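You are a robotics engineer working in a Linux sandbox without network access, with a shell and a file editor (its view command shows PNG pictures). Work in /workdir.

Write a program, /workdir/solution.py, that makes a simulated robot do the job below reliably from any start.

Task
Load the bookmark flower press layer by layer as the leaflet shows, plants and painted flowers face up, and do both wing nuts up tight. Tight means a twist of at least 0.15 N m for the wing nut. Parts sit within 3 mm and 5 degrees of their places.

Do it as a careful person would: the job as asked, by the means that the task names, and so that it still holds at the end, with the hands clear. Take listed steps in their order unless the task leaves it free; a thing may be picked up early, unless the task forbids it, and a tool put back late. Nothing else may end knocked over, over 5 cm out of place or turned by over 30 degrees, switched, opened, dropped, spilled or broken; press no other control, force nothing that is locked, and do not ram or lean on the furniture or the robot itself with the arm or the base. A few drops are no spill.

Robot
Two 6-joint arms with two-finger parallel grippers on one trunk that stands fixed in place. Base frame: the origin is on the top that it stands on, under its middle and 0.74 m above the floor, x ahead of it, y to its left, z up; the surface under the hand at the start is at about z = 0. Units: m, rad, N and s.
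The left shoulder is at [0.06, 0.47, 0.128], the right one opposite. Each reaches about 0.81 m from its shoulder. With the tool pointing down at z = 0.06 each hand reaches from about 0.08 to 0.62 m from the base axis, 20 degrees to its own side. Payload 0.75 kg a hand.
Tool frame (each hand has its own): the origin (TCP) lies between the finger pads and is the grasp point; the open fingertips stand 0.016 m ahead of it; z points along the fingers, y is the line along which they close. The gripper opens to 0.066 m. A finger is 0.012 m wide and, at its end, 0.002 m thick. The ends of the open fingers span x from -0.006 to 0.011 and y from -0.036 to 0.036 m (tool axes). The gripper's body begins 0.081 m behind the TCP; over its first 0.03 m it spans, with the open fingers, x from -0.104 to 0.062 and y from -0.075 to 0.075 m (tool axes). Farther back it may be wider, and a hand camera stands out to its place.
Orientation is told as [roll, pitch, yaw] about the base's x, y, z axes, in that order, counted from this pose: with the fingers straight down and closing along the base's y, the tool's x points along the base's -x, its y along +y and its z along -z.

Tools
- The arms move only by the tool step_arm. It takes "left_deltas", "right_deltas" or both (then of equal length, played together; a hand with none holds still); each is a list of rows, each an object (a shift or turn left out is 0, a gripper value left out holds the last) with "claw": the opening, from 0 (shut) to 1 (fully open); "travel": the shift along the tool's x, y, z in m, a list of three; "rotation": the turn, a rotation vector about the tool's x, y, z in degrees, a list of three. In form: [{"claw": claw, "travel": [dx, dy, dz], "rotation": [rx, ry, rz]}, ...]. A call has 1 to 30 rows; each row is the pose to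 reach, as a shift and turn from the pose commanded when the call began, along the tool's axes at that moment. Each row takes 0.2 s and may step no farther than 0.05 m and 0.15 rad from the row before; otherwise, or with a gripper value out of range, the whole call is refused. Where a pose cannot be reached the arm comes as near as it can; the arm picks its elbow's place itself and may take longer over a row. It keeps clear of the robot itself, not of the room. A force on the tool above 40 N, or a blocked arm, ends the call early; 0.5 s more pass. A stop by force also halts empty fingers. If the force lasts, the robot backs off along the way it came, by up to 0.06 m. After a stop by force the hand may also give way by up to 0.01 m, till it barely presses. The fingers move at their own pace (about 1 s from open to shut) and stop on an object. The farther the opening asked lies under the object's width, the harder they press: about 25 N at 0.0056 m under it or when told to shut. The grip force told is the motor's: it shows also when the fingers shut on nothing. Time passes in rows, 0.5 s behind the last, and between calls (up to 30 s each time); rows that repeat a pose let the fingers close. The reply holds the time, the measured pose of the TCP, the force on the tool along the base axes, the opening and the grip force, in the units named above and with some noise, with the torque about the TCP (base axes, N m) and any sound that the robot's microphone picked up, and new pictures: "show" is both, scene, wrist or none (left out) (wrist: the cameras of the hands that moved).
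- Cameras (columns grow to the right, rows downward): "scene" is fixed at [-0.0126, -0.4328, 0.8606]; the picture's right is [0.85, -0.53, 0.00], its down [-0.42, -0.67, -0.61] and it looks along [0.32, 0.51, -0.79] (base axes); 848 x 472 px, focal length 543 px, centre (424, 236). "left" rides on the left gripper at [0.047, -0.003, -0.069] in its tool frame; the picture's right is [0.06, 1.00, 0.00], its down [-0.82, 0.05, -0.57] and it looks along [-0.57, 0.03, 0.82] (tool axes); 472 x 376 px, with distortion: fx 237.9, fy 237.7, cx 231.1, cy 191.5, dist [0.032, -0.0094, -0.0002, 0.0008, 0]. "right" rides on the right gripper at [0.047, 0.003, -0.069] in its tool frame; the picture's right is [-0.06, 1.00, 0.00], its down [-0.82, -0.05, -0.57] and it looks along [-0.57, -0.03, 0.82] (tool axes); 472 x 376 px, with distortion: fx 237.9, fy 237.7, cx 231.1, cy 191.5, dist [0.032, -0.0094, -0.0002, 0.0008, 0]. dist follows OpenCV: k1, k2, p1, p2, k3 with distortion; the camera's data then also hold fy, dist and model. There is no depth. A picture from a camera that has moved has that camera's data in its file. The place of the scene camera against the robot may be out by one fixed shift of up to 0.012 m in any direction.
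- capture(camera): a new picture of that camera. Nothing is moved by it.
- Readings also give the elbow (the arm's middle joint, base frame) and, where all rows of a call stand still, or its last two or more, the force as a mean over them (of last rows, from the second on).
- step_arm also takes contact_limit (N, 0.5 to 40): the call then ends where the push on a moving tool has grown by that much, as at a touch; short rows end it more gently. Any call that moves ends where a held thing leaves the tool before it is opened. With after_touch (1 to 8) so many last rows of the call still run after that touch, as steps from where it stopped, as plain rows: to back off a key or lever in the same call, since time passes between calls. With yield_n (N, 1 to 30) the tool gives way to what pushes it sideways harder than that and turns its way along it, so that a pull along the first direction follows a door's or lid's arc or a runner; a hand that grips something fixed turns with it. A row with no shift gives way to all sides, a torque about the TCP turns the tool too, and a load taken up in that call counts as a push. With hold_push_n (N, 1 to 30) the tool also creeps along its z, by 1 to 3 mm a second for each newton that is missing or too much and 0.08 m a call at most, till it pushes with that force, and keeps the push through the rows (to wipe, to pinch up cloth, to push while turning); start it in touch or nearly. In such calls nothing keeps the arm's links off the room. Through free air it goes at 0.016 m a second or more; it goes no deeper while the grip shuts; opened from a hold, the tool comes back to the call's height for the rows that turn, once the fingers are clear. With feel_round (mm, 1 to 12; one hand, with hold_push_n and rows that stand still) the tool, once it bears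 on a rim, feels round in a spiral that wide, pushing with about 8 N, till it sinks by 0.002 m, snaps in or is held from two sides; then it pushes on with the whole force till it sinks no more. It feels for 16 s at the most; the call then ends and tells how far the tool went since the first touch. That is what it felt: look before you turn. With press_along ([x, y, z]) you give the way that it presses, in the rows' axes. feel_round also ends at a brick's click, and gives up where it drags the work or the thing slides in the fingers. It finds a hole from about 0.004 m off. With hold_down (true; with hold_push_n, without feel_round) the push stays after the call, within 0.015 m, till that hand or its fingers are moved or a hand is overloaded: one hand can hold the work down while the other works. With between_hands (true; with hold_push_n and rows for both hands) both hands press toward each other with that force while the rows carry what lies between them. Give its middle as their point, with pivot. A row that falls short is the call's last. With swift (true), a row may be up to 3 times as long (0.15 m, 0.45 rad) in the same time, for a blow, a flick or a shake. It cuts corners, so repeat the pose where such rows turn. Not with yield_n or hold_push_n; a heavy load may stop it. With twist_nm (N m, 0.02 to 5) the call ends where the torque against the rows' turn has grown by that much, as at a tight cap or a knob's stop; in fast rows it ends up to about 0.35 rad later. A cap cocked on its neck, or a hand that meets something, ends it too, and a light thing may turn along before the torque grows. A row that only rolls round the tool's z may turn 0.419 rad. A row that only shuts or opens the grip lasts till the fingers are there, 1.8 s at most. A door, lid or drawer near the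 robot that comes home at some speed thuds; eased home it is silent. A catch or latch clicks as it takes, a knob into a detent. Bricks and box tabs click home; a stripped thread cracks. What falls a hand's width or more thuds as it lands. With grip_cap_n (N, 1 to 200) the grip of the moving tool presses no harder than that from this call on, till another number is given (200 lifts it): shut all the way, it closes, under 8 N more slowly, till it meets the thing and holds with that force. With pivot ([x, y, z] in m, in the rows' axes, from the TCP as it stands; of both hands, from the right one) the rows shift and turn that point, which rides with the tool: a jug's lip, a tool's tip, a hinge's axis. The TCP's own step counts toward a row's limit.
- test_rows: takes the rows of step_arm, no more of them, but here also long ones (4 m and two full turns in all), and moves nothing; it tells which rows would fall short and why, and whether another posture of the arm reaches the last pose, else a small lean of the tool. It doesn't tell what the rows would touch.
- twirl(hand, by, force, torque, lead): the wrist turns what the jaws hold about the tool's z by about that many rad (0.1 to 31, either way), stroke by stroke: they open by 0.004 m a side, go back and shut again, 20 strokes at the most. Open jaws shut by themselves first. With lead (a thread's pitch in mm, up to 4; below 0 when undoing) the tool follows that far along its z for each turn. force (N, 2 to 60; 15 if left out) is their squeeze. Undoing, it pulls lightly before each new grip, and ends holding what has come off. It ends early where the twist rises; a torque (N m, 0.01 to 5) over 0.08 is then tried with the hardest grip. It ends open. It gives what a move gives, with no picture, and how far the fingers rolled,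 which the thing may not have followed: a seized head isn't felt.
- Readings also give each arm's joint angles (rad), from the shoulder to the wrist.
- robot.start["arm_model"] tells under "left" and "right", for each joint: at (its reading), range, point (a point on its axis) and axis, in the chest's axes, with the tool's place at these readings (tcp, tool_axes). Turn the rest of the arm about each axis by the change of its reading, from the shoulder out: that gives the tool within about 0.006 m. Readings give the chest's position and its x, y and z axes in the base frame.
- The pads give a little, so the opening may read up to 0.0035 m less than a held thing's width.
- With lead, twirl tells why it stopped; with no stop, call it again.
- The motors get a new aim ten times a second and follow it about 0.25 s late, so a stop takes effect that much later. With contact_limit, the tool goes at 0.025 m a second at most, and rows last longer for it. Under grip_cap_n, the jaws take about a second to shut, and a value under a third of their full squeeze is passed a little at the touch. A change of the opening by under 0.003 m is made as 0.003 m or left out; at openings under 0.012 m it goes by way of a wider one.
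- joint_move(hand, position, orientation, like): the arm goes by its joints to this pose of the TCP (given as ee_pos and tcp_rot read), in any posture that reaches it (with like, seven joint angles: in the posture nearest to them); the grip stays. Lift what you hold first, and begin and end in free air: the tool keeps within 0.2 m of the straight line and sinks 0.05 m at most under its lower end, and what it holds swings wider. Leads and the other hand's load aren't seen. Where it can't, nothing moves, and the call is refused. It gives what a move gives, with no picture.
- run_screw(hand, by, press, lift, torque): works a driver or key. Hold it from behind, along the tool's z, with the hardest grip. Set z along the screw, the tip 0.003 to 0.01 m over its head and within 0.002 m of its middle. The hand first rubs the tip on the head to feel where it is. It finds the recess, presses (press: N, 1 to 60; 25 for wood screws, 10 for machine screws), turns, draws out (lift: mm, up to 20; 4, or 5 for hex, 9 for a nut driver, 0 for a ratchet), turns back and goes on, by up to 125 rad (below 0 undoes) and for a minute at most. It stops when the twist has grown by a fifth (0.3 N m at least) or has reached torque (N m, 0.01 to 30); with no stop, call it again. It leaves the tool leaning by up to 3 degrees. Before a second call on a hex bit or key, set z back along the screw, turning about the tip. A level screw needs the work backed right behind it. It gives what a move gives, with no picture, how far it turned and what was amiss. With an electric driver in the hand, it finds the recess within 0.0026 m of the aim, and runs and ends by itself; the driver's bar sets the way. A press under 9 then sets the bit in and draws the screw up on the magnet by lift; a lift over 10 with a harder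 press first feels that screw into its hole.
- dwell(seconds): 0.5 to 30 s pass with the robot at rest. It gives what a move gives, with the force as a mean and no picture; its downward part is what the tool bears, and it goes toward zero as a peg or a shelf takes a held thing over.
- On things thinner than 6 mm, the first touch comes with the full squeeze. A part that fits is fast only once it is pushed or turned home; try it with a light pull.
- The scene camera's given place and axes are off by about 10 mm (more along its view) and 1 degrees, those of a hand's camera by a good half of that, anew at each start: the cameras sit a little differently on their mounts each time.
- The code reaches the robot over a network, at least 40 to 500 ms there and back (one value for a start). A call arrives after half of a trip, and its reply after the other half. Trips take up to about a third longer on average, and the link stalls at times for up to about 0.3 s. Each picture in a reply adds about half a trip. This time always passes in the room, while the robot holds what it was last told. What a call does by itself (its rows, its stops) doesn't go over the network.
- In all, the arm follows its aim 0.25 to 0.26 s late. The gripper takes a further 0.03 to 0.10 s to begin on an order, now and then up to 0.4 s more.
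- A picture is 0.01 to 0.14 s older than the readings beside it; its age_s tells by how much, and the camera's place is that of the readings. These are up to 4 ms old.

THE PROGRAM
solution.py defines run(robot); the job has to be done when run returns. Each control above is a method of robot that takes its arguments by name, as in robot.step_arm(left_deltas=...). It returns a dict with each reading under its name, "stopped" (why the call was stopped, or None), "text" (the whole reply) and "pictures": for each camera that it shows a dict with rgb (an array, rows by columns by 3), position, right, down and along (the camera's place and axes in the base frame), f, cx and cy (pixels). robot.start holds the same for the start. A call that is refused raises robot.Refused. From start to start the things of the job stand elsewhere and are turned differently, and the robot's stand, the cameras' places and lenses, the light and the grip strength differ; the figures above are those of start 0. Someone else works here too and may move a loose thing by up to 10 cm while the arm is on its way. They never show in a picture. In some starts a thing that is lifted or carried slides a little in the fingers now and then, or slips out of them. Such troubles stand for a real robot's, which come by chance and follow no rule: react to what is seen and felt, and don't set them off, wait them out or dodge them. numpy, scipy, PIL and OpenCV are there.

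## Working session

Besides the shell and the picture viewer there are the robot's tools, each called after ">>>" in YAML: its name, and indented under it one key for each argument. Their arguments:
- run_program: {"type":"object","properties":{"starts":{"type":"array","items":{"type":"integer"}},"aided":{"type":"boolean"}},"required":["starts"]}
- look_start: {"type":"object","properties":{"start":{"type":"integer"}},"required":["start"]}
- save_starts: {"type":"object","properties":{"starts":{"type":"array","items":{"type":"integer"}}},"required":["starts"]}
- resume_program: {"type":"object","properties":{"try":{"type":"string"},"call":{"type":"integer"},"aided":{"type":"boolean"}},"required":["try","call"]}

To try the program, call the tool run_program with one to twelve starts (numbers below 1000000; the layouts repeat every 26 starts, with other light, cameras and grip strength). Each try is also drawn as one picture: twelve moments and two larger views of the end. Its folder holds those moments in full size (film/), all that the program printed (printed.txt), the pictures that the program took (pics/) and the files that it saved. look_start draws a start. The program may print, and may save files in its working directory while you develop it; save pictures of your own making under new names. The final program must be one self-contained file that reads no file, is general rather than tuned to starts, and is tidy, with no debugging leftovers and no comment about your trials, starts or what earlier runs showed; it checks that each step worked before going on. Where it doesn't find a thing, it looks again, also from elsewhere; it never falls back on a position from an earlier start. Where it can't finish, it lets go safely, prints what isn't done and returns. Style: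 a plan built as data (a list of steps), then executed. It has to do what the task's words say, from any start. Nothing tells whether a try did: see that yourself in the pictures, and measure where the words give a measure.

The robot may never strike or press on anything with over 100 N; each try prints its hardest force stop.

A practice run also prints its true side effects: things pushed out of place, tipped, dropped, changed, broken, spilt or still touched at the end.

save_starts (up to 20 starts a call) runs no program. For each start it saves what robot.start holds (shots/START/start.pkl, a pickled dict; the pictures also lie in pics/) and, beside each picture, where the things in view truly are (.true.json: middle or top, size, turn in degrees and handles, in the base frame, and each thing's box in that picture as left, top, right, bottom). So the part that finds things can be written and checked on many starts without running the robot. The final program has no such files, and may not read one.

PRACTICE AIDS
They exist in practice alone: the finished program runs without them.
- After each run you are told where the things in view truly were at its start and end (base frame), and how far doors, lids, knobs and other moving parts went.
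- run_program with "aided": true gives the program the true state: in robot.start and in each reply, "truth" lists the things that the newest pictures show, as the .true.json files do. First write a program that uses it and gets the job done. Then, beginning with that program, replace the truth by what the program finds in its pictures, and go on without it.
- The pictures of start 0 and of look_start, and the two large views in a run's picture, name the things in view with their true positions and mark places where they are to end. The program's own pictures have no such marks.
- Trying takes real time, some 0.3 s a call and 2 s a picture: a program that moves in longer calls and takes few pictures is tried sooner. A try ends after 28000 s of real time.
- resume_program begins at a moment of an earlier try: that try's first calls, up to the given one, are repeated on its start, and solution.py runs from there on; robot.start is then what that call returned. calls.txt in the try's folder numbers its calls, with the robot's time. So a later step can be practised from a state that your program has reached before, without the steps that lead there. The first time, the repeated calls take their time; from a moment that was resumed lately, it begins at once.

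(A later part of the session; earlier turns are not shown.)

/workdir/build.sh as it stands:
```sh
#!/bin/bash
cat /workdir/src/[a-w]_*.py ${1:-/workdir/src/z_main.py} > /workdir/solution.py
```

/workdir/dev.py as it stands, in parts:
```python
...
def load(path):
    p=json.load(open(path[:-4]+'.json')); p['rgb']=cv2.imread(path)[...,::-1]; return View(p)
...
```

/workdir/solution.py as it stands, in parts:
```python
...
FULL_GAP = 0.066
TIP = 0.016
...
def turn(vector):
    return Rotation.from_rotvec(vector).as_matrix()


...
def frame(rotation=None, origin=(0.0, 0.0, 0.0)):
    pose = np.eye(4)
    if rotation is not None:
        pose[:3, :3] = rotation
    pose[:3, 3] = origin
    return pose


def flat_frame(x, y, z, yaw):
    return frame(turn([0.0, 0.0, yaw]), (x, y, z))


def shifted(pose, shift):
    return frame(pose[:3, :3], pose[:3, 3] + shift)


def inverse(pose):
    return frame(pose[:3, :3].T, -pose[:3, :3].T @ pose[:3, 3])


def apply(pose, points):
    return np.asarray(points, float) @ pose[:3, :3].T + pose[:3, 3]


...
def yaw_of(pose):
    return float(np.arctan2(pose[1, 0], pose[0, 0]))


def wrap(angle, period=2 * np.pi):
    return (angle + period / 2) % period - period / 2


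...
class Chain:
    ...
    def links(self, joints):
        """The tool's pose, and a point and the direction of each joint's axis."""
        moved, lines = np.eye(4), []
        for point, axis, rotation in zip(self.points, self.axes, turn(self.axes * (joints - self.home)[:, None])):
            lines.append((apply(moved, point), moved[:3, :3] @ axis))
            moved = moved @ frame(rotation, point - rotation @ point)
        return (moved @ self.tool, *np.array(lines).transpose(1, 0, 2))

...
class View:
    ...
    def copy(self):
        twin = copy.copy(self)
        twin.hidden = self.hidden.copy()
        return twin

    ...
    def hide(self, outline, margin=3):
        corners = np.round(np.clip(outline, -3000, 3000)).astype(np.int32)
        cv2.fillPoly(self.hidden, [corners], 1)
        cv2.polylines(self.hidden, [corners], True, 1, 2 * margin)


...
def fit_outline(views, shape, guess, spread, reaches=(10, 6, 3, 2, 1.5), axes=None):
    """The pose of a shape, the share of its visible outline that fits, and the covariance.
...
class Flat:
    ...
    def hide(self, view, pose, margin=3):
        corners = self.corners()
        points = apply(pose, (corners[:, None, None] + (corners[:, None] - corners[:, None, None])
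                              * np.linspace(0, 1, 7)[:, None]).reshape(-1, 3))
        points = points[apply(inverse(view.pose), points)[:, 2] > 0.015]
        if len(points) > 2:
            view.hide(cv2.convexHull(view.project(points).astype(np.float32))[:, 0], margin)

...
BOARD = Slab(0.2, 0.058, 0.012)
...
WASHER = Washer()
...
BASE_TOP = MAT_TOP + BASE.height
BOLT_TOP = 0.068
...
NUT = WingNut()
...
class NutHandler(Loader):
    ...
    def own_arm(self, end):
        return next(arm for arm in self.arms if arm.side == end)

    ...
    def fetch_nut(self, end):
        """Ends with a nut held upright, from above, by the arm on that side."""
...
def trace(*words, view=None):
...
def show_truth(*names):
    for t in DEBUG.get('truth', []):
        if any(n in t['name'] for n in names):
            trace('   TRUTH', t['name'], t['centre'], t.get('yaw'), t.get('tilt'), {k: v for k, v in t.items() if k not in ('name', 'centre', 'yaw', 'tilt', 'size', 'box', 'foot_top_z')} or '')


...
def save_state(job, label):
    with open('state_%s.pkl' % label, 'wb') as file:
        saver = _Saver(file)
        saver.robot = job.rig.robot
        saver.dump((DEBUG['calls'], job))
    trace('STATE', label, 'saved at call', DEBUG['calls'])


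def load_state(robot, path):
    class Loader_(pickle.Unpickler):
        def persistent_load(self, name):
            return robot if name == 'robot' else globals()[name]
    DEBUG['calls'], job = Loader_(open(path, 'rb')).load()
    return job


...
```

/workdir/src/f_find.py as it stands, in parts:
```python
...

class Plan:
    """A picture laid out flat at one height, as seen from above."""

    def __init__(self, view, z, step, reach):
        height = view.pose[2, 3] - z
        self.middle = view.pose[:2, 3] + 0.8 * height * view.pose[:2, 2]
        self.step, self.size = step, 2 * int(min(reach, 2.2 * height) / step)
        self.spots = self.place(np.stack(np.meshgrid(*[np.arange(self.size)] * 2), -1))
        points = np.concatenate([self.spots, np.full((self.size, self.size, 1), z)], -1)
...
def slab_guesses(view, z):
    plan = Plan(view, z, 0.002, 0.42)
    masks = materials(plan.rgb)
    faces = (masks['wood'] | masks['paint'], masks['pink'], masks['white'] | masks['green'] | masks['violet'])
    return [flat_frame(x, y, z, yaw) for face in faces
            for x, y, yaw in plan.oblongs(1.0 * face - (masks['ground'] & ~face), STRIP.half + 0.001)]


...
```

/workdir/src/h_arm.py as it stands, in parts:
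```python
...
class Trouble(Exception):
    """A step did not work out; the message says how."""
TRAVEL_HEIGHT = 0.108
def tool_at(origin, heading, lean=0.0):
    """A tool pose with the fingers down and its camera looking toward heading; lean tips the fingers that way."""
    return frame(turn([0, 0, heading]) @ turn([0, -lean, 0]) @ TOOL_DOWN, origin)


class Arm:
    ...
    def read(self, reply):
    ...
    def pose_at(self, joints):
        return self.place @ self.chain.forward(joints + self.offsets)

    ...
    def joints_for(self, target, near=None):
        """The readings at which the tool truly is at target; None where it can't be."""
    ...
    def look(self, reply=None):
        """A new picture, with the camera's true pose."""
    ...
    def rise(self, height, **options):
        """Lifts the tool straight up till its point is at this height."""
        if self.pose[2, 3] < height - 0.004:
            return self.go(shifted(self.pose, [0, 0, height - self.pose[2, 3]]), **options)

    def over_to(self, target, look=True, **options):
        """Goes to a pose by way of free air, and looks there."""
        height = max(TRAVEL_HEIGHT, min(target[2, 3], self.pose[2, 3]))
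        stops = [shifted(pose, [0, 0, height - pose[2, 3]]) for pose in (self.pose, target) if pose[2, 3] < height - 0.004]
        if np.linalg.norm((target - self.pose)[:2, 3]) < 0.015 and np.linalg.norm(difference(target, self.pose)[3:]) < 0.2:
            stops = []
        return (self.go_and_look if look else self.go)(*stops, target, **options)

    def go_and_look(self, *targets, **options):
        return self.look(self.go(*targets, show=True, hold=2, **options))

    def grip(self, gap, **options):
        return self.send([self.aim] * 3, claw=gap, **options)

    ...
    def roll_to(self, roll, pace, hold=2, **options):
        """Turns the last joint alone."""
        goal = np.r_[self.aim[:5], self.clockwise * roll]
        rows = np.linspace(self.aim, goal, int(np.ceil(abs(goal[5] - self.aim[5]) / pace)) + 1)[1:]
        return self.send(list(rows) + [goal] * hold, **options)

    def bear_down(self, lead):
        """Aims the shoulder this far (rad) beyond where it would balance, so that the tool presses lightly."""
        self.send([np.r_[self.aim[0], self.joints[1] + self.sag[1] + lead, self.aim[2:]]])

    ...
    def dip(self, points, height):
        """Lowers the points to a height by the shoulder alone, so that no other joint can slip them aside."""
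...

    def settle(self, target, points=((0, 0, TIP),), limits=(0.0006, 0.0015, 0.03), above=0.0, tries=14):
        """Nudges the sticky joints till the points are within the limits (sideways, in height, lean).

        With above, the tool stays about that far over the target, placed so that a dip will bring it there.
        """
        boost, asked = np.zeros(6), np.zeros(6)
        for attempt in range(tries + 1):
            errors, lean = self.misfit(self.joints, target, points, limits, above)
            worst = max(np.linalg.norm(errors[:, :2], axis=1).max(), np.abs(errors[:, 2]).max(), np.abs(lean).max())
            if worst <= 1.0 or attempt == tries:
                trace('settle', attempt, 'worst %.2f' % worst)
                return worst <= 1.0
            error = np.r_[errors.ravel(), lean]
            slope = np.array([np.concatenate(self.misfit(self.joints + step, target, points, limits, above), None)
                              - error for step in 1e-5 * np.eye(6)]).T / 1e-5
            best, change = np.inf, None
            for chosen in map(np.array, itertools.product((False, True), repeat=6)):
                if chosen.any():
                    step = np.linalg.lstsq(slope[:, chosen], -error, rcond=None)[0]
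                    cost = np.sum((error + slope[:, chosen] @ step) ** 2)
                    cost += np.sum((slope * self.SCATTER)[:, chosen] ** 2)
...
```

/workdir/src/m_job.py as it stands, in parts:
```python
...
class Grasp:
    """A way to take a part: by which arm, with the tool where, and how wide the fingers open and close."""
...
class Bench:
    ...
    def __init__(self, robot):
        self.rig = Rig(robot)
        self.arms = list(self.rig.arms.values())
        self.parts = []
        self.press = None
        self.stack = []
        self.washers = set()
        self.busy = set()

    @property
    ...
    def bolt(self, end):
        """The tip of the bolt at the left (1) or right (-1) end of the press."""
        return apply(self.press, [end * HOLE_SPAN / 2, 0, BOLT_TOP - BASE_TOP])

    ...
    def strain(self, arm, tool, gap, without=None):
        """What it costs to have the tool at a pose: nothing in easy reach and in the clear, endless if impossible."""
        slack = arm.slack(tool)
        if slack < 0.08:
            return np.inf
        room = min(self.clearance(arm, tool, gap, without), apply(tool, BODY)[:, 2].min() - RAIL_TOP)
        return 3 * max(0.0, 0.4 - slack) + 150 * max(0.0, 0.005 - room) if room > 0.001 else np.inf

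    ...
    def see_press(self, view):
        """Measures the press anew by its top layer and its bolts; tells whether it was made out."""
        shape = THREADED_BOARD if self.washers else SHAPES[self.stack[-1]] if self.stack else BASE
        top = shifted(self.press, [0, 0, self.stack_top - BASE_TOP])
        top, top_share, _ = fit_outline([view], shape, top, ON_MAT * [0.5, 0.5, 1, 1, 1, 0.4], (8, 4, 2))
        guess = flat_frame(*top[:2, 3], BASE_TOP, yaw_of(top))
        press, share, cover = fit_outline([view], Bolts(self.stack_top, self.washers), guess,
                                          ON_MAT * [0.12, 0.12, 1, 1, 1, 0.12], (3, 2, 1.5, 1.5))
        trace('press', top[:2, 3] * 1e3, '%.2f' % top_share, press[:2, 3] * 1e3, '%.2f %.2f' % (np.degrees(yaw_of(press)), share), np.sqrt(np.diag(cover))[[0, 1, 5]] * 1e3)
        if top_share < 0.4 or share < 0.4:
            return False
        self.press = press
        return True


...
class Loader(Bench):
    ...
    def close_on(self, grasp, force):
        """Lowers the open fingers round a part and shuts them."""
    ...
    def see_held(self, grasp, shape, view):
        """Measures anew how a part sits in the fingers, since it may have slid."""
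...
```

```bash
cd /workdir && grep -v '0.222, 0.057' runs/016_start3/trace.txt | cut -c1-210
```

```text
c376 t770 gripped [ 2.1  0.1 14.2] lag [ -0.6 -12.2  -2.    1.9  -3.4  -0. ] roll -1.586 gap 32.0 [3.7 3.3 4.3] twist -0.04 other [-14.9  80.   60.2] [-0.3  0.6  5.8]
c378 t781 turned [ 2.   0.5 13.6] lag [ -0.5 -12.6  -3.5  -0.7   0.5   9.2] roll 1.562 gap 32.0 [3.3 3.7 3.7] twist 0.03 other [-14.9  80.   60.2] [-0.1  0.2  4.7]
c381 t0 v1 look right n 1290 surprise [-0.2  0.4 -0.  -0.2  2.1 -0. ] odd 2 tool [-14.6 -83.1  81.8]
c382 t788 v2 look right n 1562 surprise [ 0.152 -0.236 -0.023 -0.633 -0.277  0.064] odd 0 tool [-13.7 -82.4  81.9]
c382 t788 back [ 1.8  0.4 13.9] lag [ -0.4 -19.1  -3.7   0.1  -0.4  -8.5] roll -1.562 gap 43.0 [-0.5 -0.3 -1.5] twist -0.02 other [-15.   79.9  60.2] [-0.4  0.5  5.1]
c382 t788 on bolt [-13.9 -82.5  60.4] -125 0.96
c382 t788    TRUTH painted top board [0.36, -0.015, 0.053] -90.0 0 
c382 t788    TRUTH washer [0.361, 0.068, 0.06] -133.0 0 
c382 t788    TRUTH washer [0.361, -0.098, 0.06] -43.0 0 
c382 t788    TRUTH wing nut [0.361, -0.097, 0.069] -125.0 0 
c382 t788    TRUTH press base [0.361, -0.014, 0.038] -90.0 0 
c382 t788 settle 0 worst 0.42
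c384 t791 gripped [ 1.5  0.2 14. ] lag [  0.2 -12.2  -3.1  -2.1  -2.9   1.8] roll -1.573 gap 32.0 [0.7 2.1 2.8] twist -0.03 other [-15.1  79.9  60.2] [-0.3  0.9  4.7]
c386 t802 turned [ 1.7  0.2 13.4] lag [  0.1 -12.3  -5.2  -1.8   1.1  13.2] roll 1.558 gap 32.0 [0.7 0.1 0.1] twist 0.08 other [-14.9  80.   60.1] [0.4 0.8 5.6]
c389 t0 v3 look right n 1273 surprise [-0.2  0.2  0.1  1.  -0.6  0.1] odd 0 tool [-13.9 -82.2  81.5]
c390 t809 v4 look right n 1538 surprise [ 0.272 -0.122 -0.18  -0.398 -0.551 -0.803] odd 1 tool [-14.2 -83.3  81.8]
c390 t809 back [ 1.4 -0.5 13.8] lag [ -0.8 -19.3  -4.9   2.1  -5.   -4.4] roll -1.566 gap 43.0 [-3.9 -4.9 -2.4] twist -0.02 other [-15.1  79.9  60.1] [-0.4  0.2  5.9]
c390 t809 on bolt [-14.6 -82.7  60. ] 56 0.96
c390 t809    TRUTH painted top board [0.36, -0.015, 0.053] -90.0 0 
c390 t809    TRUTH washer [0.361, 0.068, 0.06] -133.0 0 
c390 t809    TRUTH washer [0.36, -0.098, 0.059] -44.0 0 
c390 t809    TRUTH wing nut [0.361, -0.098, 0.068] 56.0 0 
c390 t809    TRUTH press base [0.361, -0.015, 0.038] -90.0 0 
c391 t811 settle 1 worst 0.82
c393 t814 gripped [ 0.2  0.6 14. ] lag [  1.1 -12.2  -6.    1.8  -3.1  -2.8] roll -1.591 gap 32.0 [-6.  -8.9  0. ] twist 0.01 other [-15.1  79.9  60.1] [-1.1  0.3  6. ]
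c394 t824 NOTE step_arm stopped in row 27 (right hand): the torque grew by the amount asked; the commanded pose is now the measured one ['stopped in row 27 (right hand): the torque grew by the amount asked; the
c394 t824 the right arm stopped: stopped in row 27 (right hand): the torque grew by the amount asked; the commanded pose is now the measured one [ 1.4  0.2 13.9] lag [0. 0. 0. 0. 0. 0.] roll 0.865 gap 32.0 [-2.
c394 t824 turned [ 1.4  0.2 13.9] lag [0. 0. 0. 0. 0. 0.] roll 0.865 gap 32.0 [-2.5 -3.8  0.2] twist -0.07 other [-15.1  79.9  60.2] [ 1.7 -2.1  1.7]
c394 t824 STATE snug saved at call 394
c395 t826 step [ 1.3  0.2 13.9] lag [-0.2  0.2 -0.4  0.   0.2 20.8] roll 0.869 gap 32.0 [-3.8 -3.7  1.1] twist 0.08 other [-15.   79.8  60.2] [ 2.1 -1.6  2. ]
c396 t0 v5 look right n 1209 surprise [-0.092  0.122 -0.035 -0.803  0.229 -0.05 ] odd 0 tool [-14.4 -82.6  81.9]
c396 t0    nut in hand yaw 85.1 [-14.9 -82.7  59.3] 0.8695652173913043
c396 t0    TRUTH painted top board [0.36, -0.015, 0.052] -90.0 0 
c396 t0    TRUTH wing nut [0.36, -0.098, 0.068] -80.0 0 
c396 t0    TRUTH press base [0.36, -0.015, 0.038] -90.0 0 
c397 t828 step [ 1.1  0.2 13.9] lag [-0.4  0.5 -0.8  0.2  0.4 28.5] roll 0.886 gap 32.0 [-3.6 -4.3  0.6] twist 0.10 other [-15.   79.8  60.2] [ 1.1 -1.6  2.3]
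c398 t830 step [ 1.   0.2 13.9] lag [-0.8 -0.8  1.3  0.9 -2.6 32.9] roll 0.907 gap 32.0 [-3.6 -4.6  0.2] twist 0.16 other [-15.   79.8  60.2] [ 1.1 -1.2  1.4]
c399 t831 step [ 1.3  0.2 13.8] lag [ 0.4 -0.8  1.  -1.1 -1.3 40.7] roll 0.924 gap 31.7 [2.2 3.3 2.5] twist 0.25 other [-15.   79.8  60.1] [ 2.3 -0.7  0.5]
c400 t833 step [ 1.1  0.2 13.9] lag [ 0.  -0.3  0.4 -0.8 -1.1 39.2] roll 0.951 gap 31.7 [-3.1 -4.5 -0.2] twist 0.18 other [-15.   79.8  60.2] [ 2.5 -0.6  1.2]
c401 t0 v6 look right n 1198 surprise [ 0.005  0.148 -0.077 -0.889 -0.509 -0.62 ] odd 1 tool [-14.4 -82.6  81.9]
c401 t0    nut in hand yaw 82.6 [-15.1 -82.6  59.3] 0.8695652173913043
c401 t0    TRUTH painted top board [0.36, -0.015, 0.052] -90.0 0 
c401 t0    TRUTH wing nut [0.36, -0.098, 0.068] -82.0 0 
c401 t0    TRUTH press base [0.36, -0.015, 0.038] -90.0 0 
c402 t835 step [ 1.3  0.2 13.9] lag [ 0.2 -0.6  1.  -0.5 -1.3 31.4] roll 0.984 gap 31.7 [-3.7 -3.9  0.1] twist 0.17 other [-14.9  79.9  60.2] [ 0.9 -0.8  1.4]
c403 t837 step [ 1.3  0.2 13.9] lag [-0.3 -0.2  0.3  0.6 -0.4 25.6] roll 1.014 gap 31.7 [5.9 5.9 3.2] twist 0.18 other [-14.9  79.9  60.1] [ 1.  -0.5  1.4]
c404 t838 step [ 1.2  0.2 13.9] lag [-0.1 -0.3  0.5 -0.  -0.9 27.9] roll 1.037 gap 31.5 [-3.  -3.5 -1. ] twist 0.10 other [-14.9  79.9  60.2] [ 1.2 -0.6  1.4]
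c405 t840 step [ 1.1  0.2 13.9] lag [-0.4 -0.1  0.1  0.2 -0.7 30.5] roll 1.059 gap 31.5 [-3.1 -4.  -0.2] twist 0.11 other [-14.9  79.9  60.2] [0.7 0.  0.7]
c406 t0 v7 look right n 1094 surprise [ 0.109  0.072  0.036 -0.665  0.897 -0.228] odd 0 tool [-14.4 -82.6  81.8]
c406 t0    nut in hand yaw 76.5 [-15.2 -82.6  59.5] 0.8059701492537313
c406 t0    TRUTH painted top board [0.36, -0.015, 0.052] -90.0 0 
c406 t0    TRUTH wing nut [0.36, -0.098, 0.068] -82.0 0 
c406 t0    TRUTH press base [0.36, -0.015, 0.038] -90.0 0 
c407 t842 step [ 1.5  0.1 13.8] lag [ 0.3 -0.6  1.   0.5 -1.  21.1] roll 1.094 gap 31.3 [-3.3 -5.3  0.4] twist 0.08 other [-14.9  79.9  60.2] [ 0.1 -0.4  1.9]
c408 t843 step [ 1.4  0.1 13.8] lag [ 0.4 -0.7  1.1 -0.2 -1.4 25.4] roll 1.114 gap 31.3 [-2.2 -3.9 -0.3] twist 0.04 other [-14.9  79.9  60.2] [ 0.1 -0.8  1.9]
c409 t845 step [ 2.2 -0.1 13.7] lag [ 1.8 -2.   2.6  0.  -1.5 18.8] roll 1.146 gap 30.8 [5.2 6.1 3.4] twist 0.06 other [-14.9  79.9  60.1] [ 0.6 -0.7  1.2]
c410 t847 step [ 1.9  0.1 13.6] lag [ 1.5 -1.5  1.8 -1.1 -0.5 13.8] roll 1.176 gap 30.1 [-1.5 -1.5  0.6] twist -0.02 other [-15.   79.9  60.2] [-0.1 -0.2  1.1]
c411 t0 v8 look right n 990 surprise [-0.2  0.1  0.2  0.  -0.5  1.2] odd 2 tool [-13.8 -82.6  81.8]
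c411 t0    nut in hand yaw -80.5 [-15.1 -82.5  59.6] 0.2903225806451613
c411 t0    TRUTH painted top board [0.36, -0.015, 0.052] -90.0 0 
c411 t0    TRUTH wing nut [0.36, -0.098, 0.068] -81.0 0 
c411 t0    TRUTH press base [0.36, -0.015, 0.038] -90.0 0 
c412 t849 step [ 2.2 -0.2 13.9] lag [ 2.1 -1.5  2.1  0.5 -1.4 12.9] roll 1.202 gap 29.9 [-3.4 -4.9 -0.6] twist -0.06 other [-15.   79.8  60.2] [ 0.1 -0.2  0.7]
c413 t850 step [ 4.7 -3.5 14.2] lag [ 8.9 -0.6  1.4  4.5 -5.5 12.6] roll 1.227 gap 20.2 [-0.1 -7.6  3. ] twist 0.00 other [-14.8  80.3  60.1] [-0.5  0.9  3.6]
c414 t852 step [ 8.6 -5.  14.2] lag [16.9 -1.1  2.6  5.9 -0.5 20.2] roll 1.245 gap 2.3 [4.2 1.7 1.9] twist 0.04 other [-16.9  78.7  60.2] [0.1 0.8 0.8]
c415 t854 step [ 8.8 -4.9 14.1] lag [17.2 -0.7  1.5  5.5  2.  26.7] roll 1.263 gap 2.3 [ 0.3 -2.9 -0.1] twist 0.05 other [-16.9  78.8  60.1] [-1.3  1.   3.7]
c416 t0 v9 look right n 923 surprise [-0.1  0.   0.1 -1.4  0.8 -6. ] odd 35 tool [ -6.8 -88.1  82.2]
c416 t0    nut in hand yaw -86.5 [-13.6 -82.2  59.2] 0.0
c416 t0    TRUTH painted top board [0.356, -0.016, 0.053] -92.0 0 
c416 t0    TRUTH wing nut [0.353, -0.098, 0.068] -18.0 0 
c416 t0    TRUTH press base [0.356, -0.015, 0.038] -92.0 0 
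c417 t856 step [ 8.3 -5.5 14.2] lag [16.5 -0.6  1.4  6.4  0.  26.7] roll 1.288 gap 2.3 [8.5 5.6 4.4] twist 0.11 other [-17.1  78.7  60.2] [-0.2  0.2  1.4]
c418 t858 step [ 8.4 -5.6 14.2] lag [16.7 -0.6  1.4  6.5 -0.  35.8] roll 1.304 gap 2.3 [4.2 1.  1.8] twist 0.19 other [-17.1  78.8  60.1] [-0.4  1.5  2. ]
c419 t859 step [ 8.3 -5.8 14.2] lag [17.5 -0.3  0.8  4.8 -0.4 36.2] roll 1.329 gap 2.3 [ 4.9 -0.2  2.4] twist 0.19 other [-17.1  78.9  60.1] [-0.1  0.4  1.3]
c420 t861 step [ 8.4 -6.2 14.1] lag [17.3  0.7 -1.1  7.1  1.  32.3] roll 1.358 gap 2.3 [8.9 4.8 5.3] twist 0.11 other [-17.   79.   60.1] [0.  1.  1.2]
c421 t0 v10 look right n 1002 surprise [ 0.1  0.2 -0.1  0.3 -0.7  2.6] odd 8 tool [ -7.  -88.8  82.1]
c421 t0    nut in hand yaw 86.2 [-15.  -82.9  59. ] 0.0
c421 t0    TRUTH painted top board [0.356, -0.015, 0.052] -92.0 0 
c421 t0    TRUTH wing nut [0.353, -0.098, 0.068] -21.0 0 
c421 t0    TRUTH press base [0.356, -0.015, 0.038] -92.0 0 
c422 t863 step [ 8.4 -6.2 14.1] lag [17.3  1.3 -2.2  7.3  1.3 36.2] roll 1.379 gap 2.3 [3.8 0.  2.6] twist 0.18 other [-17.   79.1  60.1] [-0.9  1.4  1.1]
c423 t864 step [ 8.3 -6.5 14.1] lag [18.1  0.7 -1.2  5.9 -1.5 36.4] roll 1.403 gap 2.3 [ 0.2 -3.9  2. ] twist 0.22 other [-16.9  79.2  60.1] [-0.3  1.9  2.3]
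c424 t866 step [ 8.4 -6.7 14.2] lag [17.6  1.2 -1.7  8.2 -1.3 32.3] roll 1.433 gap 2.3 [4.5 0.5 2.8] twist 0.15 other [-16.9  79.3  60.1] [-0.2  2.4  1.9]
c425 t868 step [ 8.2 -7.  14.2] lag [18.4  0.9 -1.   6.5 -3.9 34.5] roll 1.455 gap 2.3 [ 0.1 -4.1  0.1] twist 0.19 other [-16.9  79.4  60.1] [-0.8  1.6  1.5]
c426 t0 v11 look right n 1109 surprise [ 0.   0.  -0.2  0.6 -1.7  0.9] odd 4 tool [ -7.2 -89.7  82.1]
c426 t0    nut in hand yaw -83.4 [-15.5 -83.3  59.3] 0.0
c426 t0    TRUTH painted top board [0.356, -0.015, 0.052] -92.0 0 
c426 t0    TRUTH wing nut [0.354, -0.098, 0.068] -27.0 0 
c426 t0    TRUTH press base [0.357, -0.015, 0.038] -92.0 0 
c427 t870 step [ 8.4 -7.1 14. ] lag [17.7  1.3 -2.2  8.8 -3.2 29.2] roll 1.486 gap 2.3 [4.5 0.3 3.1] twist 0.16 other [-16.8  79.5  60.1] [-1.7  2.5  1.9]
c428 t872 step [ 8.3 -7.2 14.1] lag [17.7  1.8 -2.6  8.9 -3.3 35.1] roll 1.505 gap 2.3 [ 0.2 -4.6  2. ] twist 0.12 other [-16.7  79.6  60.1] [-1.   2.3  3.2]
c429 t873 step [ 8.2 -7.4 14. ] lag [17.7  1.6 -2.7  9.1 -4.3 32.1] roll 1.533 gap 2.3 [-0.3 -4.8  1.1] twist 0.09 other [-16.6  79.7  60.1] [-1.4  2.2  2. ]
c430 t875 step [ 8.1 -7.6 14. ] lag [17.8  2.3 -3.7  9.2 -4.  29.1] roll 1.561 gap 2.3 [ 0.7 -5.5  2. ] twist 0.15 other [-16.5  79.7  60.1] [-0.1  1.6  1.9]
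c431 t0 v12 look right n 1148 surprise [-0.  -0.2  0.  -1.2  0.3  1.8] odd 6 tool [ -7.5 -90.6  82. ]
c431 t0    nut in hand yaw -90.0 [-18.2 -83.5  59.5] 0.08536585365853659
c431 t0    TRUTH painted top board [0.357, -0.015, 0.052] -91.0 0 
c431 t0    TRUTH wing nut [0.354, -0.097, 0.068] -32.0 0 
c431 t0    TRUTH press base [0.357, -0.014, 0.038] -92.0 0 
c432 t877 step [ 8.  -7.8 14. ] lag [18.7  2.5 -4.1  7.2 -4.  41.6] roll 1.573 gap 2.3 [3.4 0.  3.7] twist 0.20 other [-16.3  80.   60.2] [-0.2  1.9  1.2]
c433 t878 step [ 8.  -8.1 13.9] lag [18.3  1.6 -3.1  9.3 -6.4 31.6] roll 1.608 gap 2.3 [-3.5 -8.8 -0.6] twist 0.14 other [-16.2  80.1  60.2] [-0.9  1.4  2.7]
c434 t880 step [ 8.1 -8.1 13.9] lag [18.4  1.3 -2.6  9.3 -6.7 38.7] roll 1.626 gap 2.3 [ 4.6 -0.7  5.4] twist 0.20 other [-16.   80.3  60.2] [-1.6  1.9  1.4]
c435 t882 step [ 8.2 -8.2 13.9] lag [18.7  2.  -3.6  9.5 -5.5 40.9] roll 1.649 gap 2.3 [ 3.4 -0.3  5.9] twist 0.20 other [-15.8  80.4  60.2] [-0.6  3.4  1.6]
c436 t0 v13 look right n 1109 surprise [-0.1 -0.1  0.2  1.8  0.5  1.2] odd 3 tool [ -7.4 -90.9  82. ]
c436 t0    nut in hand yaw -77.9 [-17.9 -82.6  59.2] 0.2
c436 t0    TRUTH painted top board [0.358, -0.014, 0.052] -91.0 0 
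c436 t0    TRUTH wing nut [0.355, -0.096, 0.068] -37.0 0 
c436 t0    TRUTH press base [0.358, -0.013, 0.038] -92.0 0 
c437 t884 step [ 8.  -8.2 14. ] lag [18.6  3.  -5.3  9.6 -4.  38.8] roll 1.676 gap 2.3 [4.3 0.7 6.1] twist 0.18 other [-15.6  80.7  60.1] [-1.9  2.7  0.9]
c438 t886 step [ 8.1 -8.3 14. ] lag [18.9  2.3 -4.1  9.6 -5.6 43.1] roll 1.697 gap 2.3 [3.7 0.3 5.3] twist 0.19 other [-15.4  80.9  60.1] [-1.2  3.1  2.2]
c439 t887 step [ 8.  -8.5 14. ] lag [19.   2.8 -5.   9.7 -5.4 36.2] roll 1.729 gap 2.3 [ 4.7 -0.8  5.4] twist 0.24 other [-15.2  81.1  60.1] [-1.5  2.3  3. ]
c440 t889 step [ 8.  -8.5 14. ] lag [18.9  2.7 -4.9  9.7 -5.6 40.2] roll 1.750 gap 2.3 [5.  0.2 5.6] twist 0.23 other [-14.9  81.2  60. ] [-0.6  2.9  2.1]
c441 t0 v14 look right n 1162 surprise [ 0.  -0.3  0.1  1.9 -0.2 -1.2] odd 4 tool [ -7.4 -91.4  82. ]
c441 t0    nut in hand yaw -77.4 [-17.5 -82.   59.3] 0.16
c441 t0    TRUTH painted top board [0.358, -0.013, 0.052] -91.0 0 
c441 t0    TRUTH wing nut [0.356, -0.096, 0.068] -43.0 0 
c441 t0    TRUTH press base [0.359, -0.013, 0.038] -92.0 0 
c442 t891 step [ 7.8 -8.8 14.3] lag [18.6  4.7 -7.1 10.  -4.5 35.8] roll 1.779 gap 2.3 [-5.  -9.4 -0.3] twist 0.14 other [-14.7  81.3  60. ] [-0.9  3.8  2. ]
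c443 t893 step [ 8.  -8.9 14.3] lag [19.1  4.4 -6.7 10.  -4.9 36.2] roll 1.804 gap 2.3 [ 0.5 -4.7  3.4] twist 0.20 other [-14.5  81.5  60. ] [-1.4  3.6  3.1]
c444 t894 step [ 8.  -9.  14.3] lag [19.3  3.9 -5.8  9.8 -6.4 37.5] roll 1.827 gap 2.3 [ 0.4 -4.9  3.8] twist 0.19 other [-14.6  81.6  59.9] [-1.5  2.9  2.4]
c445 t896 step [ 8.1 -9.  14.3] lag [19.4  3.6 -5.3  9.9 -6.8 37.6] roll 1.852 gap 2.3 [-0.2 -6.1  3.7] twist 0.20 other [-14.4  81.8  59.9] [-2.1  3.1  1.6]
c446 t0 v15 look right n 1167 surprise [-0.1 -0.2 -0.3  0.7 -0.9  0.2] odd 3 tool [ -7.4 -91.9  82.1]
c446 t0    nut in hand yaw -80.1 [-16.5 -81.5  59.4] 0.15384615384615385
c446 t0    TRUTH painted top board [0.36, -0.013, 0.052] -91.0 0 
c446 t0    TRUTH wing nut [0.358, -0.095, 0.068] -49.0 0 
c446 t0    TRUTH press base [0.36, -0.012, 0.038] -91.0 0 
c447 t898 step [ 8.7 -8.9 13.8] lag [19.6  3.9 -6.8 11.2 -1.9 33.4] roll 1.882 gap 2.3 [-0.4 -4.9  1.6] twist 0.15 other [-13.5  82.4  59.9] [-0.9  4.3  2. ]
c448 t900 step [ 8.3 -9.2 13.7] lag [19.9  2.7 -5.2  9.9 -6.4 27. ] roll 1.913 gap 2.3 [-1.1 -7.8  3.5] twist 0.11 other [-13.5  82.4  59.9] [-1.1  3.2  1.8]
c449 t901 step [ 8.8 -8.9 13.7] lag [20.   2.  -4.1 10.7 -5.  34.9] roll 1.930 gap 2.3 [ 3.  -2.9  3.1] twist 0.14 other [-13.   82.8  59.8] [-2.   4.1  1.7]
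c450 t903 step [ 8.8 -8.9 13.6] lag [20.7  2.3 -4.9  8.8 -4.  36.2] roll 1.954 gap 2.3 [ 2.2 -1.5  3. ] twist 0.22 other [-12.9  83.2  59.6] [-1.   4.2  0.6]
c451 t0 v16 look right n 1221 surprise [-0.4 -0.3  0.5  1.3  0.   1.1] odd 7 tool [ -6.9 -91.7  81.9]
c451 t0    nut in hand yaw 85.9 [-15.2 -81.2  59.5] 0.13414634146341464
c451 t0    TRUTH painted top board [0.361, -0.011, 0.052] -91.0 0 
c451 t0    TRUTH wing nut [0.359, -0.094, 0.068] -55.0 0 
c451 t0    TRUTH press base [0.361, -0.011, 0.037] -91.0 0 
c452 t905 eased [ 8.7 -8.9 14.2] lag [20.9  2.5 -4.1  8.7 -4.8 14.2] roll 1.940 gap 2.3 [ -5.7 -12.2   0. ] twist 0.01 other [-12.8  83.2  59.8] [-0.5  4.2  1.9]
c454 t0 v17 look right n 1694 surprise [ 0.3  0.1 -0.2  1.2  1.3  1.2] odd 8 tool [-15.7 -84.1  82.2]
c454 t0    TRUTH painted top board [0.361, -0.012, 0.052] -91.0 0 
c454 t0    TRUTH wing nut [0.359, -0.094, 0.068] -56.0 0 
c454 t0    TRUTH press base [0.361, -0.011, 0.038] -91.0 0 
```

```bash
cd /workdir && sed -n 1,22p runs/014_start3/joints.txt | cut -c1-240; python - <<'E'
import pickle
s=pickle.load(open('shots/3/start.pkl','rb'))
print(s['arm_model']['right']['range'])
E
```

```text
c260 r n20 daim    0.0    0.0    0.0    0.0    0.0    0.0 | dq    0.0    0.0    0.0    0.0    0.0    0.0 | lag   -1.3   -7.4  -10.8    1.5   -4.8   -5.9 | sag    0.9  -17.5   -5.8    0.1   -2.3    0.6 | gap 32.2 F [ -9.5 -12.6  -2.1]
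c261 r n6 daim    6.7   19.5   71.6    2.0  -89.7   -0.8 | dq    1.6   18.4   57.7    2.4  -88.0   -4.4 | lag    3.9   -6.3    3.1    1.1   -6.5   -2.3 | sag    1.2  -18.3   -5.8    0.1   -4.5   -0.4 | gap 32.2 F [1.5 1.8 5. ]
c262 r n2 daim    0.0    9.8    0.0    0.0    0.0    9.2 | dq    2.4    9.6    2.8   -0.9   -6.0    2.7 | lag    1.5   -6.1    0.3    2.0   -0.4    4.3 | sag    1.2  -18.3   -4.2    0.1   -4.1    0.5 | gap 32.2 F [-1.1 -1.8  2.1]
c263 r n2 daim   -5.6  -27.9    4.1    0.0    0.0    0.0 | dq    0.3    2.4   -0.6   -1.5    3.6    5.8 | lag   -4.4  -36.4    5.0    3.5   -4.1   -1.5 | sag    1.2  -18.2   -4.2    0.1   -4.1    0.4 | gap 32.2 F [10.5 13.7 -1.3]
c264 r n2 daim   -0.9   -0.1    0.0    0.0    0.0   -6.9 | dq   -0.8   -2.7    5.2    0.7   -5.2   -1.0 | lag   -4.5  -33.8   -0.2    2.8    1.2   -7.4 | sag    1.2  -18.2   -4.2    0.1   -4.1    0.4 | gap 32.2 F [11.2 13.7  0.3]
c265 r n2 daim   -1.7   -1.5    0.0    0.0    0.0   -3.6 | dq    0.0   -2.6    1.9   -1.1   -1.0    0.3 | lag   -6.3  -32.7   -2.1    3.9    2.1  -11.3 | sag    1.2  -19.3   -4.2    0.1   -4.1    0.4 | gap 32.2 F [10.3 14.4 -0.4]
c266 r n2 daim   -0.8   -1.6    0.0    0.0    0.0   -2.2 | dq   -2.8   -0.8    1.2    0.1   -0.5   -2.8 | lag   -4.2  -33.6   -3.3    3.8    2.6  -10.7 | sag    1.2  -19.7   -4.2    0.1   -4.1    0.4 | gap 32.2 F [ 6.5  9.7 -2.5]
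c267 r n2 daim    9.4    0.0   -7.6    0.0    0.0    0.0 | dq    3.0   -3.4    1.1    0.8   -0.5   -6.3 | lag    2.2  -30.2  -12.0    3.0    3.1   -4.4 | sag    0.5  -19.7   -4.2    0.1   -4.1   -1.7 | gap 32.2 F [ 3.1  4.3 -4.7]
c268 r n2 daim   -6.8    0.0   -1.1    0.0    0.0   11.2 | dq    0.0   -0.4   -0.8   -0.1    1.1    4.1 | lag   -4.6  -29.8  -12.4    3.1    1.9    2.7 | sag    0.1  -19.7   -4.2    0.1   -4.1   -1.7 | gap 32.2 F [ 2.7  4.3 -5. ]
c269 r n2 daim   -1.3   24.5   -2.9    0.0    0.0    0.0 | dq   -1.4    0.1   -1.5   -0.0    1.4    1.7 | lag   -4.5   -5.3  -13.8    3.1    0.5    1.1 | sag    0.1  -19.7   -4.2    0.1   -4.1   -1.6 | gap 32.2 F [-6.4 -7.6  0.2]
c270 r n2 daim    0.0    3.1    1.0    0.0    0.0    0.0 | dq   -1.1    0.9   -0.7    1.0   -4.3    0.6 | lag   -3.4   -3.1  -12.1    2.1    4.8    0.5 | sag   -0.4  -19.7   -5.6    0.1   -4.1   -1.6 | gap 32.2 F [-3.5 -4.1  2.8]
c271 r n2 daim    0.0    0.0   13.6    0.0    0.0   -9.1 | dq   -2.8    4.7    1.9    2.1    6.3   -3.2 | lag   -0.6   -7.8   -0.3   -0.0   -1.5   -5.3 | sag   -0.4  -19.7   -5.6    0.1   -4.1   -1.6 | gap 32.2 F [-2.4 -2.3  2.1]
c272 r n2 daim    5.5    0.0  -15.3    0.0    0.0    0.0 | dq    3.1    2.6   -3.5   -1.7    2.0   -5.4 | lag    1.7  -10.4  -12.1    1.7   -3.6    0.1 | sag   -0.4  -19.7   -5.5    0.1   -4.1   -1.5 | gap 32.2 F [-6.1 -9.1 -1.5]
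c273 r n2 daim    0.0  -24.3   -2.1    0.0    0.0    8.6 | dq    1.3   -1.1   -4.0    1.3   -0.4    5.9 | lag    0.5  -33.6  -10.2    0.4   -3.1    2.8 | sag   -0.6  -19.7   -6.0    0.1   -4.1   -1.5 | gap 32.2 F [ 0.4  1.2 -6.3]
c274 r n2 daim   -6.1    0.0    0.0    0.0    0.0    0.0 | dq   -2.7   -0.4   -1.7    1.3    0.2   -1.0 | lag   -2.9  -33.2   -8.4   -0.9   -3.4    3.8 | sag   -0.6  -19.7   -5.7    0.1   -4.1   -1.4 | gap 32.2 F [-2.4 -1.  -6.3]
c275 r n2 daim    0.0    0.0   10.3    0.0    0.0    0.0 | dq   -0.9   -0.5    3.6   -1.3   -7.1    2.4 | lag   -2.0  -32.7   -1.8    0.4    3.7    1.5 | sag   -0.4  -19.7   -5.7    0.1   -4.1   -1.4 | gap 32.2 F [ 8.1 10.3 -1.9]
c276 r n5 daim    0.0   35.9    0.0    0.0   -4.8    0.0 | dq   -1.4    5.0    4.8    1.9   -5.0   -1.9 | lag   -0.7   -1.8   -6.6   -1.4    3.9    3.3 | sag   -0.4  -19.7   -6.0    0.1   -4.1   -1.4 | gap 32.2 F [-2.8 -3.1  4.7]
c277 r n5 daim    0.0    1.6    0.0    0.0   -5.0   -0.8 | dq    0.7    1.3   -1.8   -1.8    1.5    1.2 | lag   -1.4   -1.4   -4.8    0.4   -2.6    1.4 | sag   -0.4  -17.4   -6.0    0.1   -4.1   -1.4 | gap 32.2 F [-1.5 -1.3  7.2]
c278 r n5 daim    0.0    3.2    0.0    0.0    0.0    0.0 | dq    0.2   -0.5    0.8   -1.1   -2.0    0.5 | lag   -1.6    2.2   -5.6    1.4   -0.6    0.8 | sag   -0.4  -17.4   -6.0    0.1   -4.1   -1.4 | gap 32.2 F [-0.6 -0.2  8.8]
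c279 r n19 daim    0.0    0.0    0.0    0.0    0.0 4168.0 | dq    2.3    3.5   -2.1    1.0    1.5 4167.3 | lag   -3.9   -1.3   -3.5    0.4   -2.1    1.5 | sag   -0.4  -17.4   -6.0    0.1   -4.1   -1.4 | gap 32.2 F [-2.9 -2.3  5.7]
c280 r n1 daim    0.0  -16.0    0.0    0.0    0.0    0.0 | dq   -0.2    0.1   -0.5    0.0    0.4   -0.2 | lag   -3.7  -17.5   -3.0    0.4   -2.6    1.7 | sag   -0.4  -17.4   -6.0    0.1   -4.1   -1.4 | gap 32.2 F [ 0.4  1.3 -0.3]
c281 r n3 daim    0.0    0.0    0.0    0.0    0.0    0.0 | dq   -2.4    0.1    0.1   -0.0   -0.3    2.7 | lag   -1.3  -17.6   -3.1    0.5   -2.3   -1.0 | sag   -0.4  -17.4   -6.0    0.1   -4.1   -1.4 | gap 43.2 F [-1.  -2.8 -0.3]
[[-3.05433, 3.05433], [-1.81514, 1.22173], [0.0, 0.0], [0.03491, 3.10669], [-3.05433, 3.05433], [-1.8326, 2.19911], [-3.05433, 3.05433]]
```

```bash
cd /workdir && python - <<'E'
import re
p='src/h_arm.py'; s=open(p).read()
s=s.replace("""            if worst <= 1.0 or attempt == tries:
                trace('settle', attempt, 'worst %.2f' % worst)
                return worst <= 1.0
""","""            near = worst <= 1.0 + 0.07 * max(0, attempt - 6)
            if near or attempt == tries:
                trace('settle', attempt, 'worst %.2f' % worst)
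                return near
""").replace("above=0.0, tries=14)","above=0.0, tries=24)")
open(p,'w').write(s)
p='src/f_find.py'; s=open(p).read()
s=s.replace('class Plan:','class TopView:').replace('plan = Plan(','above = TopView(').replace('plan.','above.')
open(p,'w').write(s)
p='src/m_job.py'; s=open(p).read()
s=s.replace("""        self.washers = set()
""","""        self.washers = set()
        self.nuts = {}
""")
s=s.replace("""        top = shifted(self.press, [0, 0, self.stack_top - BASE_TOP])
        top, top_share""","""        view = view.copy()
        for nut in self.nuts.values():
            NUT.hide(view, self.press @ nut)
        top = shifted(self.press, [0, 0, self.stack_top - BASE_TOP])
        top, top_share""")
open(p,'w').write(s)
E
cat > src/o_screw.py <<'E'


# ---------------------------------------------------------------- doing the wing nuts up

class Fastener(NutHandler):
    """Starts a wing nut on its bolt, then runs it down and tightens it while the other hand holds the press.

    A grip on the wings' ends twists out too early, so the fingers stand between the wings and push their faces.
    """

    PUSH_GAP, CLEAR_GAP, FINGER_MIDDLE = 0.018, 0.043, 0.0023
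    TOOL_OVER_NUT = 0.0208
    ROLLS = (-2.6, 2.6)
    PITCH = 0.001
    WRIST_STIFFNESS = 5.5
    SNUG, TIGHT = 0.12, 0.4

    def over_bolt(self, arm, end, roll):
        """The tool straight down over a bolt, with its last joint at this angle."""
        place = (*self.bolt(end)[:2], 0.09)
        joints = arm.joints_for(tool_at(place, 0.0))
        if joints is None:
            raise Trouble(f'the {arm.hand} hand cannot reach its bolt')
        joints[5] = arm.clockwise * roll
        return tool_at(place, yaw_of(arm.pose_at(joints)) + np.pi)

    def start_nut(self, grasp, end):
        """Sets a held nut on its bolt, gives it most of a turn and lets go; gives its pose."""
        arm = grasp.arm

        def tool(bottom):
            over = self.over_bolt(arm, end, self.ROLLS[0])
            return shifted(over, np.r_[self.bolt(end)[:2], bottom] - apply(over, grasp.held[:3, 3]))

        for _ in range(5):
            view = arm.over_to(tool(BOLT_TOP + 0.035))
            self.see_held(grasp, NUT, view)
            NUT.hide(view, view.tool @ grasp.held)
            if not self.see_press(view):
                raise Trouble('the press is not where it was')
            self.see_held(grasp, NUT, arm.go_and_look(tool(BOLT_TOP + 0.007), pace=0.008))
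            for _ in range(3):
                mouths = apply(grasp.held, NUT.mouths())
                arm.settle(tool(BOLT_TOP), mouths, (0.0005, 0.0015, 0.025), above=0.004)
                if self.see_held(grasp, NUT, arm.look()) < 0.0006:
                    break
            arm.dip(mouths, BOLT_TOP - 0.002)
            self.see_held(grasp, NUT, arm.look())
            nut = arm.pose @ grasp.held
            trace('dipped', (nut[:3, 3] - self.bolt(end)) * 1e3, nut[:2, 2] * 1e3, arm.force)
            if nut[2, 3] < BOLT_TOP - 0.0008:
                self.see_held(grasp, NUT, arm.look(arm.roll_to(self.ROLLS[1], 0.25, show=True)))
                nut = arm.pose @ grasp.held
                trace('started', (nut[:3, 3] - self.bolt(end)) * 1e3, nut[:2, 2] * 1e3, arm.force)
                arm.bear_down(0.0)
                arm.grip(self.CLEAR_GAP)
                return flat_frame(*nut[:3, 3], yaw_of(nut))
            arm.rise(arm.pose[2, 3] + 0.012, pace=0.004)
        raise Trouble('the wing nut does not go onto its bolt')

    def steady_press(self, end):
        """The hand on the other side takes the top board by its end."""
        arm = self.own_arm(-end)
        top = shifted(self.press, [0, 0, self.stack_top - BASE_TOP]) @ flat_frame(0, 0, 0, (end < 0) * np.pi)
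        tools = [top @ tool_at((-0.075, 0, -0.009), 0.0, lean) @ frame(None, (-0.003, 0, 0.004 - TIP))
                 for lean in (0.75, 0.6, 0.45)]
        tool = min(tools, key=lambda pose: self.strain(arm, pose, FULL_GAP, 'press'))
        self.busy.add(arm)
        before = self.press
        self.see_press(arm.over_to(shifted(tool, [0, 0, 0.035]), claw=FULL_GAP))
        moved = self.press @ inverse(before)
        self.close_on(Grasp(arm, moved @ tool, moved @ top, 2 * BOARD.half[1], FULL_GAP), 25)
        arm.bear_down(0.015)
        return arm

    def see_nut_on_bolt(self, views, guess):
        """The pose of a nut that stands on a bolt."""
        spread = np.array([0.003, 0.003, 0.002 if len(views) > 1 else 0.0007, 0.004, 0.004, 0.15])
        best = (0.0, guess)
        for yaw in (0, 0.25, -0.25, 0.5, -0.5, 0.8, -0.8, 1.1, -1.1, 1.4, -1.4):
            if best[0] < 0.75:
                pose, share, _ = fit_outline(views, NUT, guess @ flat_frame(0, 0, 0, yaw), spread, (6, 4, 2, 2))
                best = max(best, (share, pose), key=lambda fit: fit[0])
        share, pose = best
        trace('on bolt', pose[:3, 3] * 1e3, '%.0f' % np.degrees(yaw_of(pose)), 'off %.0f' % np.degrees(wrap(yaw_of(pose) - yaw_of(guess), np.pi)), '%.2f' % share)
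        if share < 0.55:
            raise Trouble('the wing nut does not stand on its bolt')
        return flat_frame(*pose[:3, 3], yaw_of(pose))

    def straddle(self, arm, nut, aside):
        """Winds the open hand back and brings the fingers in between the wings; gives the nut's pose."""
        first = arm.look()
        nut = self.see_nut_on_bolt([first], nut)
        roll = self.ROLLS[0] + (arm.roll + yaw_of(arm.pose) - yaw_of(nut) - self.ROLLS[0]) % np.pi
        nut = self.see_nut_on_bolt([first, arm.look(arm.roll_to(roll, 0.39, hold=3, show=True))], nut)
        heading = yaw_of(arm.pose) + np.pi + wrap(yaw_of(nut) - yaw_of(arm.pose), np.pi)
        tool = tool_at(nut[:3, 3] + [0, 0, self.TOOL_OVER_NUT], heading) @ frame(turn([0, 0, 0.8]))
        tool = tool_at(apply(tool, [-aside, 0, 0]), heading)
        arm.settle(tool, [(0, 0, 0.009)], (0.001, 0.0015, 0.04), tries=8)
        arm.grip(self.PUSH_GAP)
        return nut

    def pushed(self, arm, nut):
        """Where the fingers have pushed a nut to."""
        yaw = yaw_of(arm.pose) + 0.65
        turned = (yaw_of(nut) - yaw) % np.pi
        return flat_frame(*nut[:2, 3], nut[2, 3] - self.PITCH * turned / (2 * np.pi), yaw)

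    def spin(self, arm, pace):
        """One stroke; tells whether the nut has come to bear."""
        try:
            arm.roll_to(self.ROLLS[1], pace, twist_nm=self.SNUG)
        except Trouble as trouble:
            trace('spin', str(trouble))
            return True
        return arm.twist > self.SNUG + 0.05

    def wrench(self, arm):
        """Leads the wrist ahead of the nut by as much as gives the wanted twist; gives the twist that it holds."""
        for _ in range(25):
            before = arm.roll
            goal = min(arm.roll + (self.TIGHT + 0.04) / self.WRIST_STIFFNESS, 3.0)
            arm.roll_to(goal, 0.04, hold=3)
            trace('wrench', 'roll %.3f' % arm.roll, 'lag', (arm.aim - arm.joints) * 1e3, 'twist %.2f' % arm.twist, 'gap %.1f' % (arm.gap * 1e3), arm.force)
            if arm.roll - before < 0.008:
                break
        return min(arm.twist, self.WRIST_STIFFNESS * (goal - arm.roll))

    def run_down(self, arm, nut):
        """Turns a started nut till it is tight; gives its pose and the twist."""
        seat = self.stack_top + WASHER.height
        snug = False
        for _ in range(30):
            nut = self.straddle(arm, nut, self.FINGER_MIDDLE if snug else 0.0)
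            bears = self.spin(arm, 0.25 if nut[2, 3] > seat + 0.0015 else 0.1)
            trace('stroke', 'roll %.3f' % arm.roll, 'lag', (arm.aim - arm.joints) * 1e3, 'twist %.2f' % arm.twist, 'gap %.1f' % (arm.gap * 1e3), arm.force)
            twist = self.wrench(arm) if snug and bears else 0.0
            snug = snug or bears
            nut = self.pushed(arm, nut)
            arm.roll_to(arm.roll - 0.05, 0.1, hold=0)
            arm.grip(self.CLEAR_GAP)
            show_truth('nut', 'base')
            if twist > 0.7 * self.TIGHT:
                return self.see_nut_on_bolt([arm.look()], nut), twist
        raise Trouble('the wing nut does not come tight')

    def let_go_of_press(self):
        for arm in self.arms:
            arm.bear_down(0.0)
            arm.grip(FULL_GAP)
            arm.rise(TRAVEL_HEIGHT + 0.01, pace=0.015)

    def fasten(self, end):
        grasp = self.fetch_nut(end)
        nut = self.start_nut(grasp, end)
        nut = self.see_nut_on_bolt([grasp.arm.look()], nut)
        self.steady_press(end)
        nut, twist = self.run_down(grasp.arm, nut)
        self.let_go_of_press()
        self.nuts[end] = inverse(self.press) @ nut
        self.see_press(grasp.arm.look())
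        print(f'the {grasp.arm.hand} wing nut is tight with {twist:.2f} N m')
E
cat > exp/e12.py <<'E'

def patch(job,cls):
    job.__class__=cls; job.washers={-1,1}; job.nuts={}
    for arm in job.arms:
        pose,_,axes=arm.chain.links(arm.joints); arm.clockwise=np.sign(axes[5]@pose[:3,2]); arm.twist=0

def run(robot):
    job=load_state(robot,'/workdir/runs/011_start3/state_held.pkl'); patch(job,Fastener)
    grasp=job.grasp; arm=grasp.arm; end=-1; rig=job.rig
    grasp.held=frame(None,(0,0,.0087+.0118))@frame(turn([np.pi,0,0])@turn([0,0,np.pi/2]))
    job.see_held(grasp,NUT,arm.look())
    job.fetch_nut=lambda end: grasp
    job.fasten(-1)
    del job.fetch_nut
    save_state(job,'one')
    job.fasten(1)
    save_state(job,'two')
E
./build.sh exp/e12.py && python -c "import ast;ast.parse(open('solution.py').read())"
```

```text
(no output)
```

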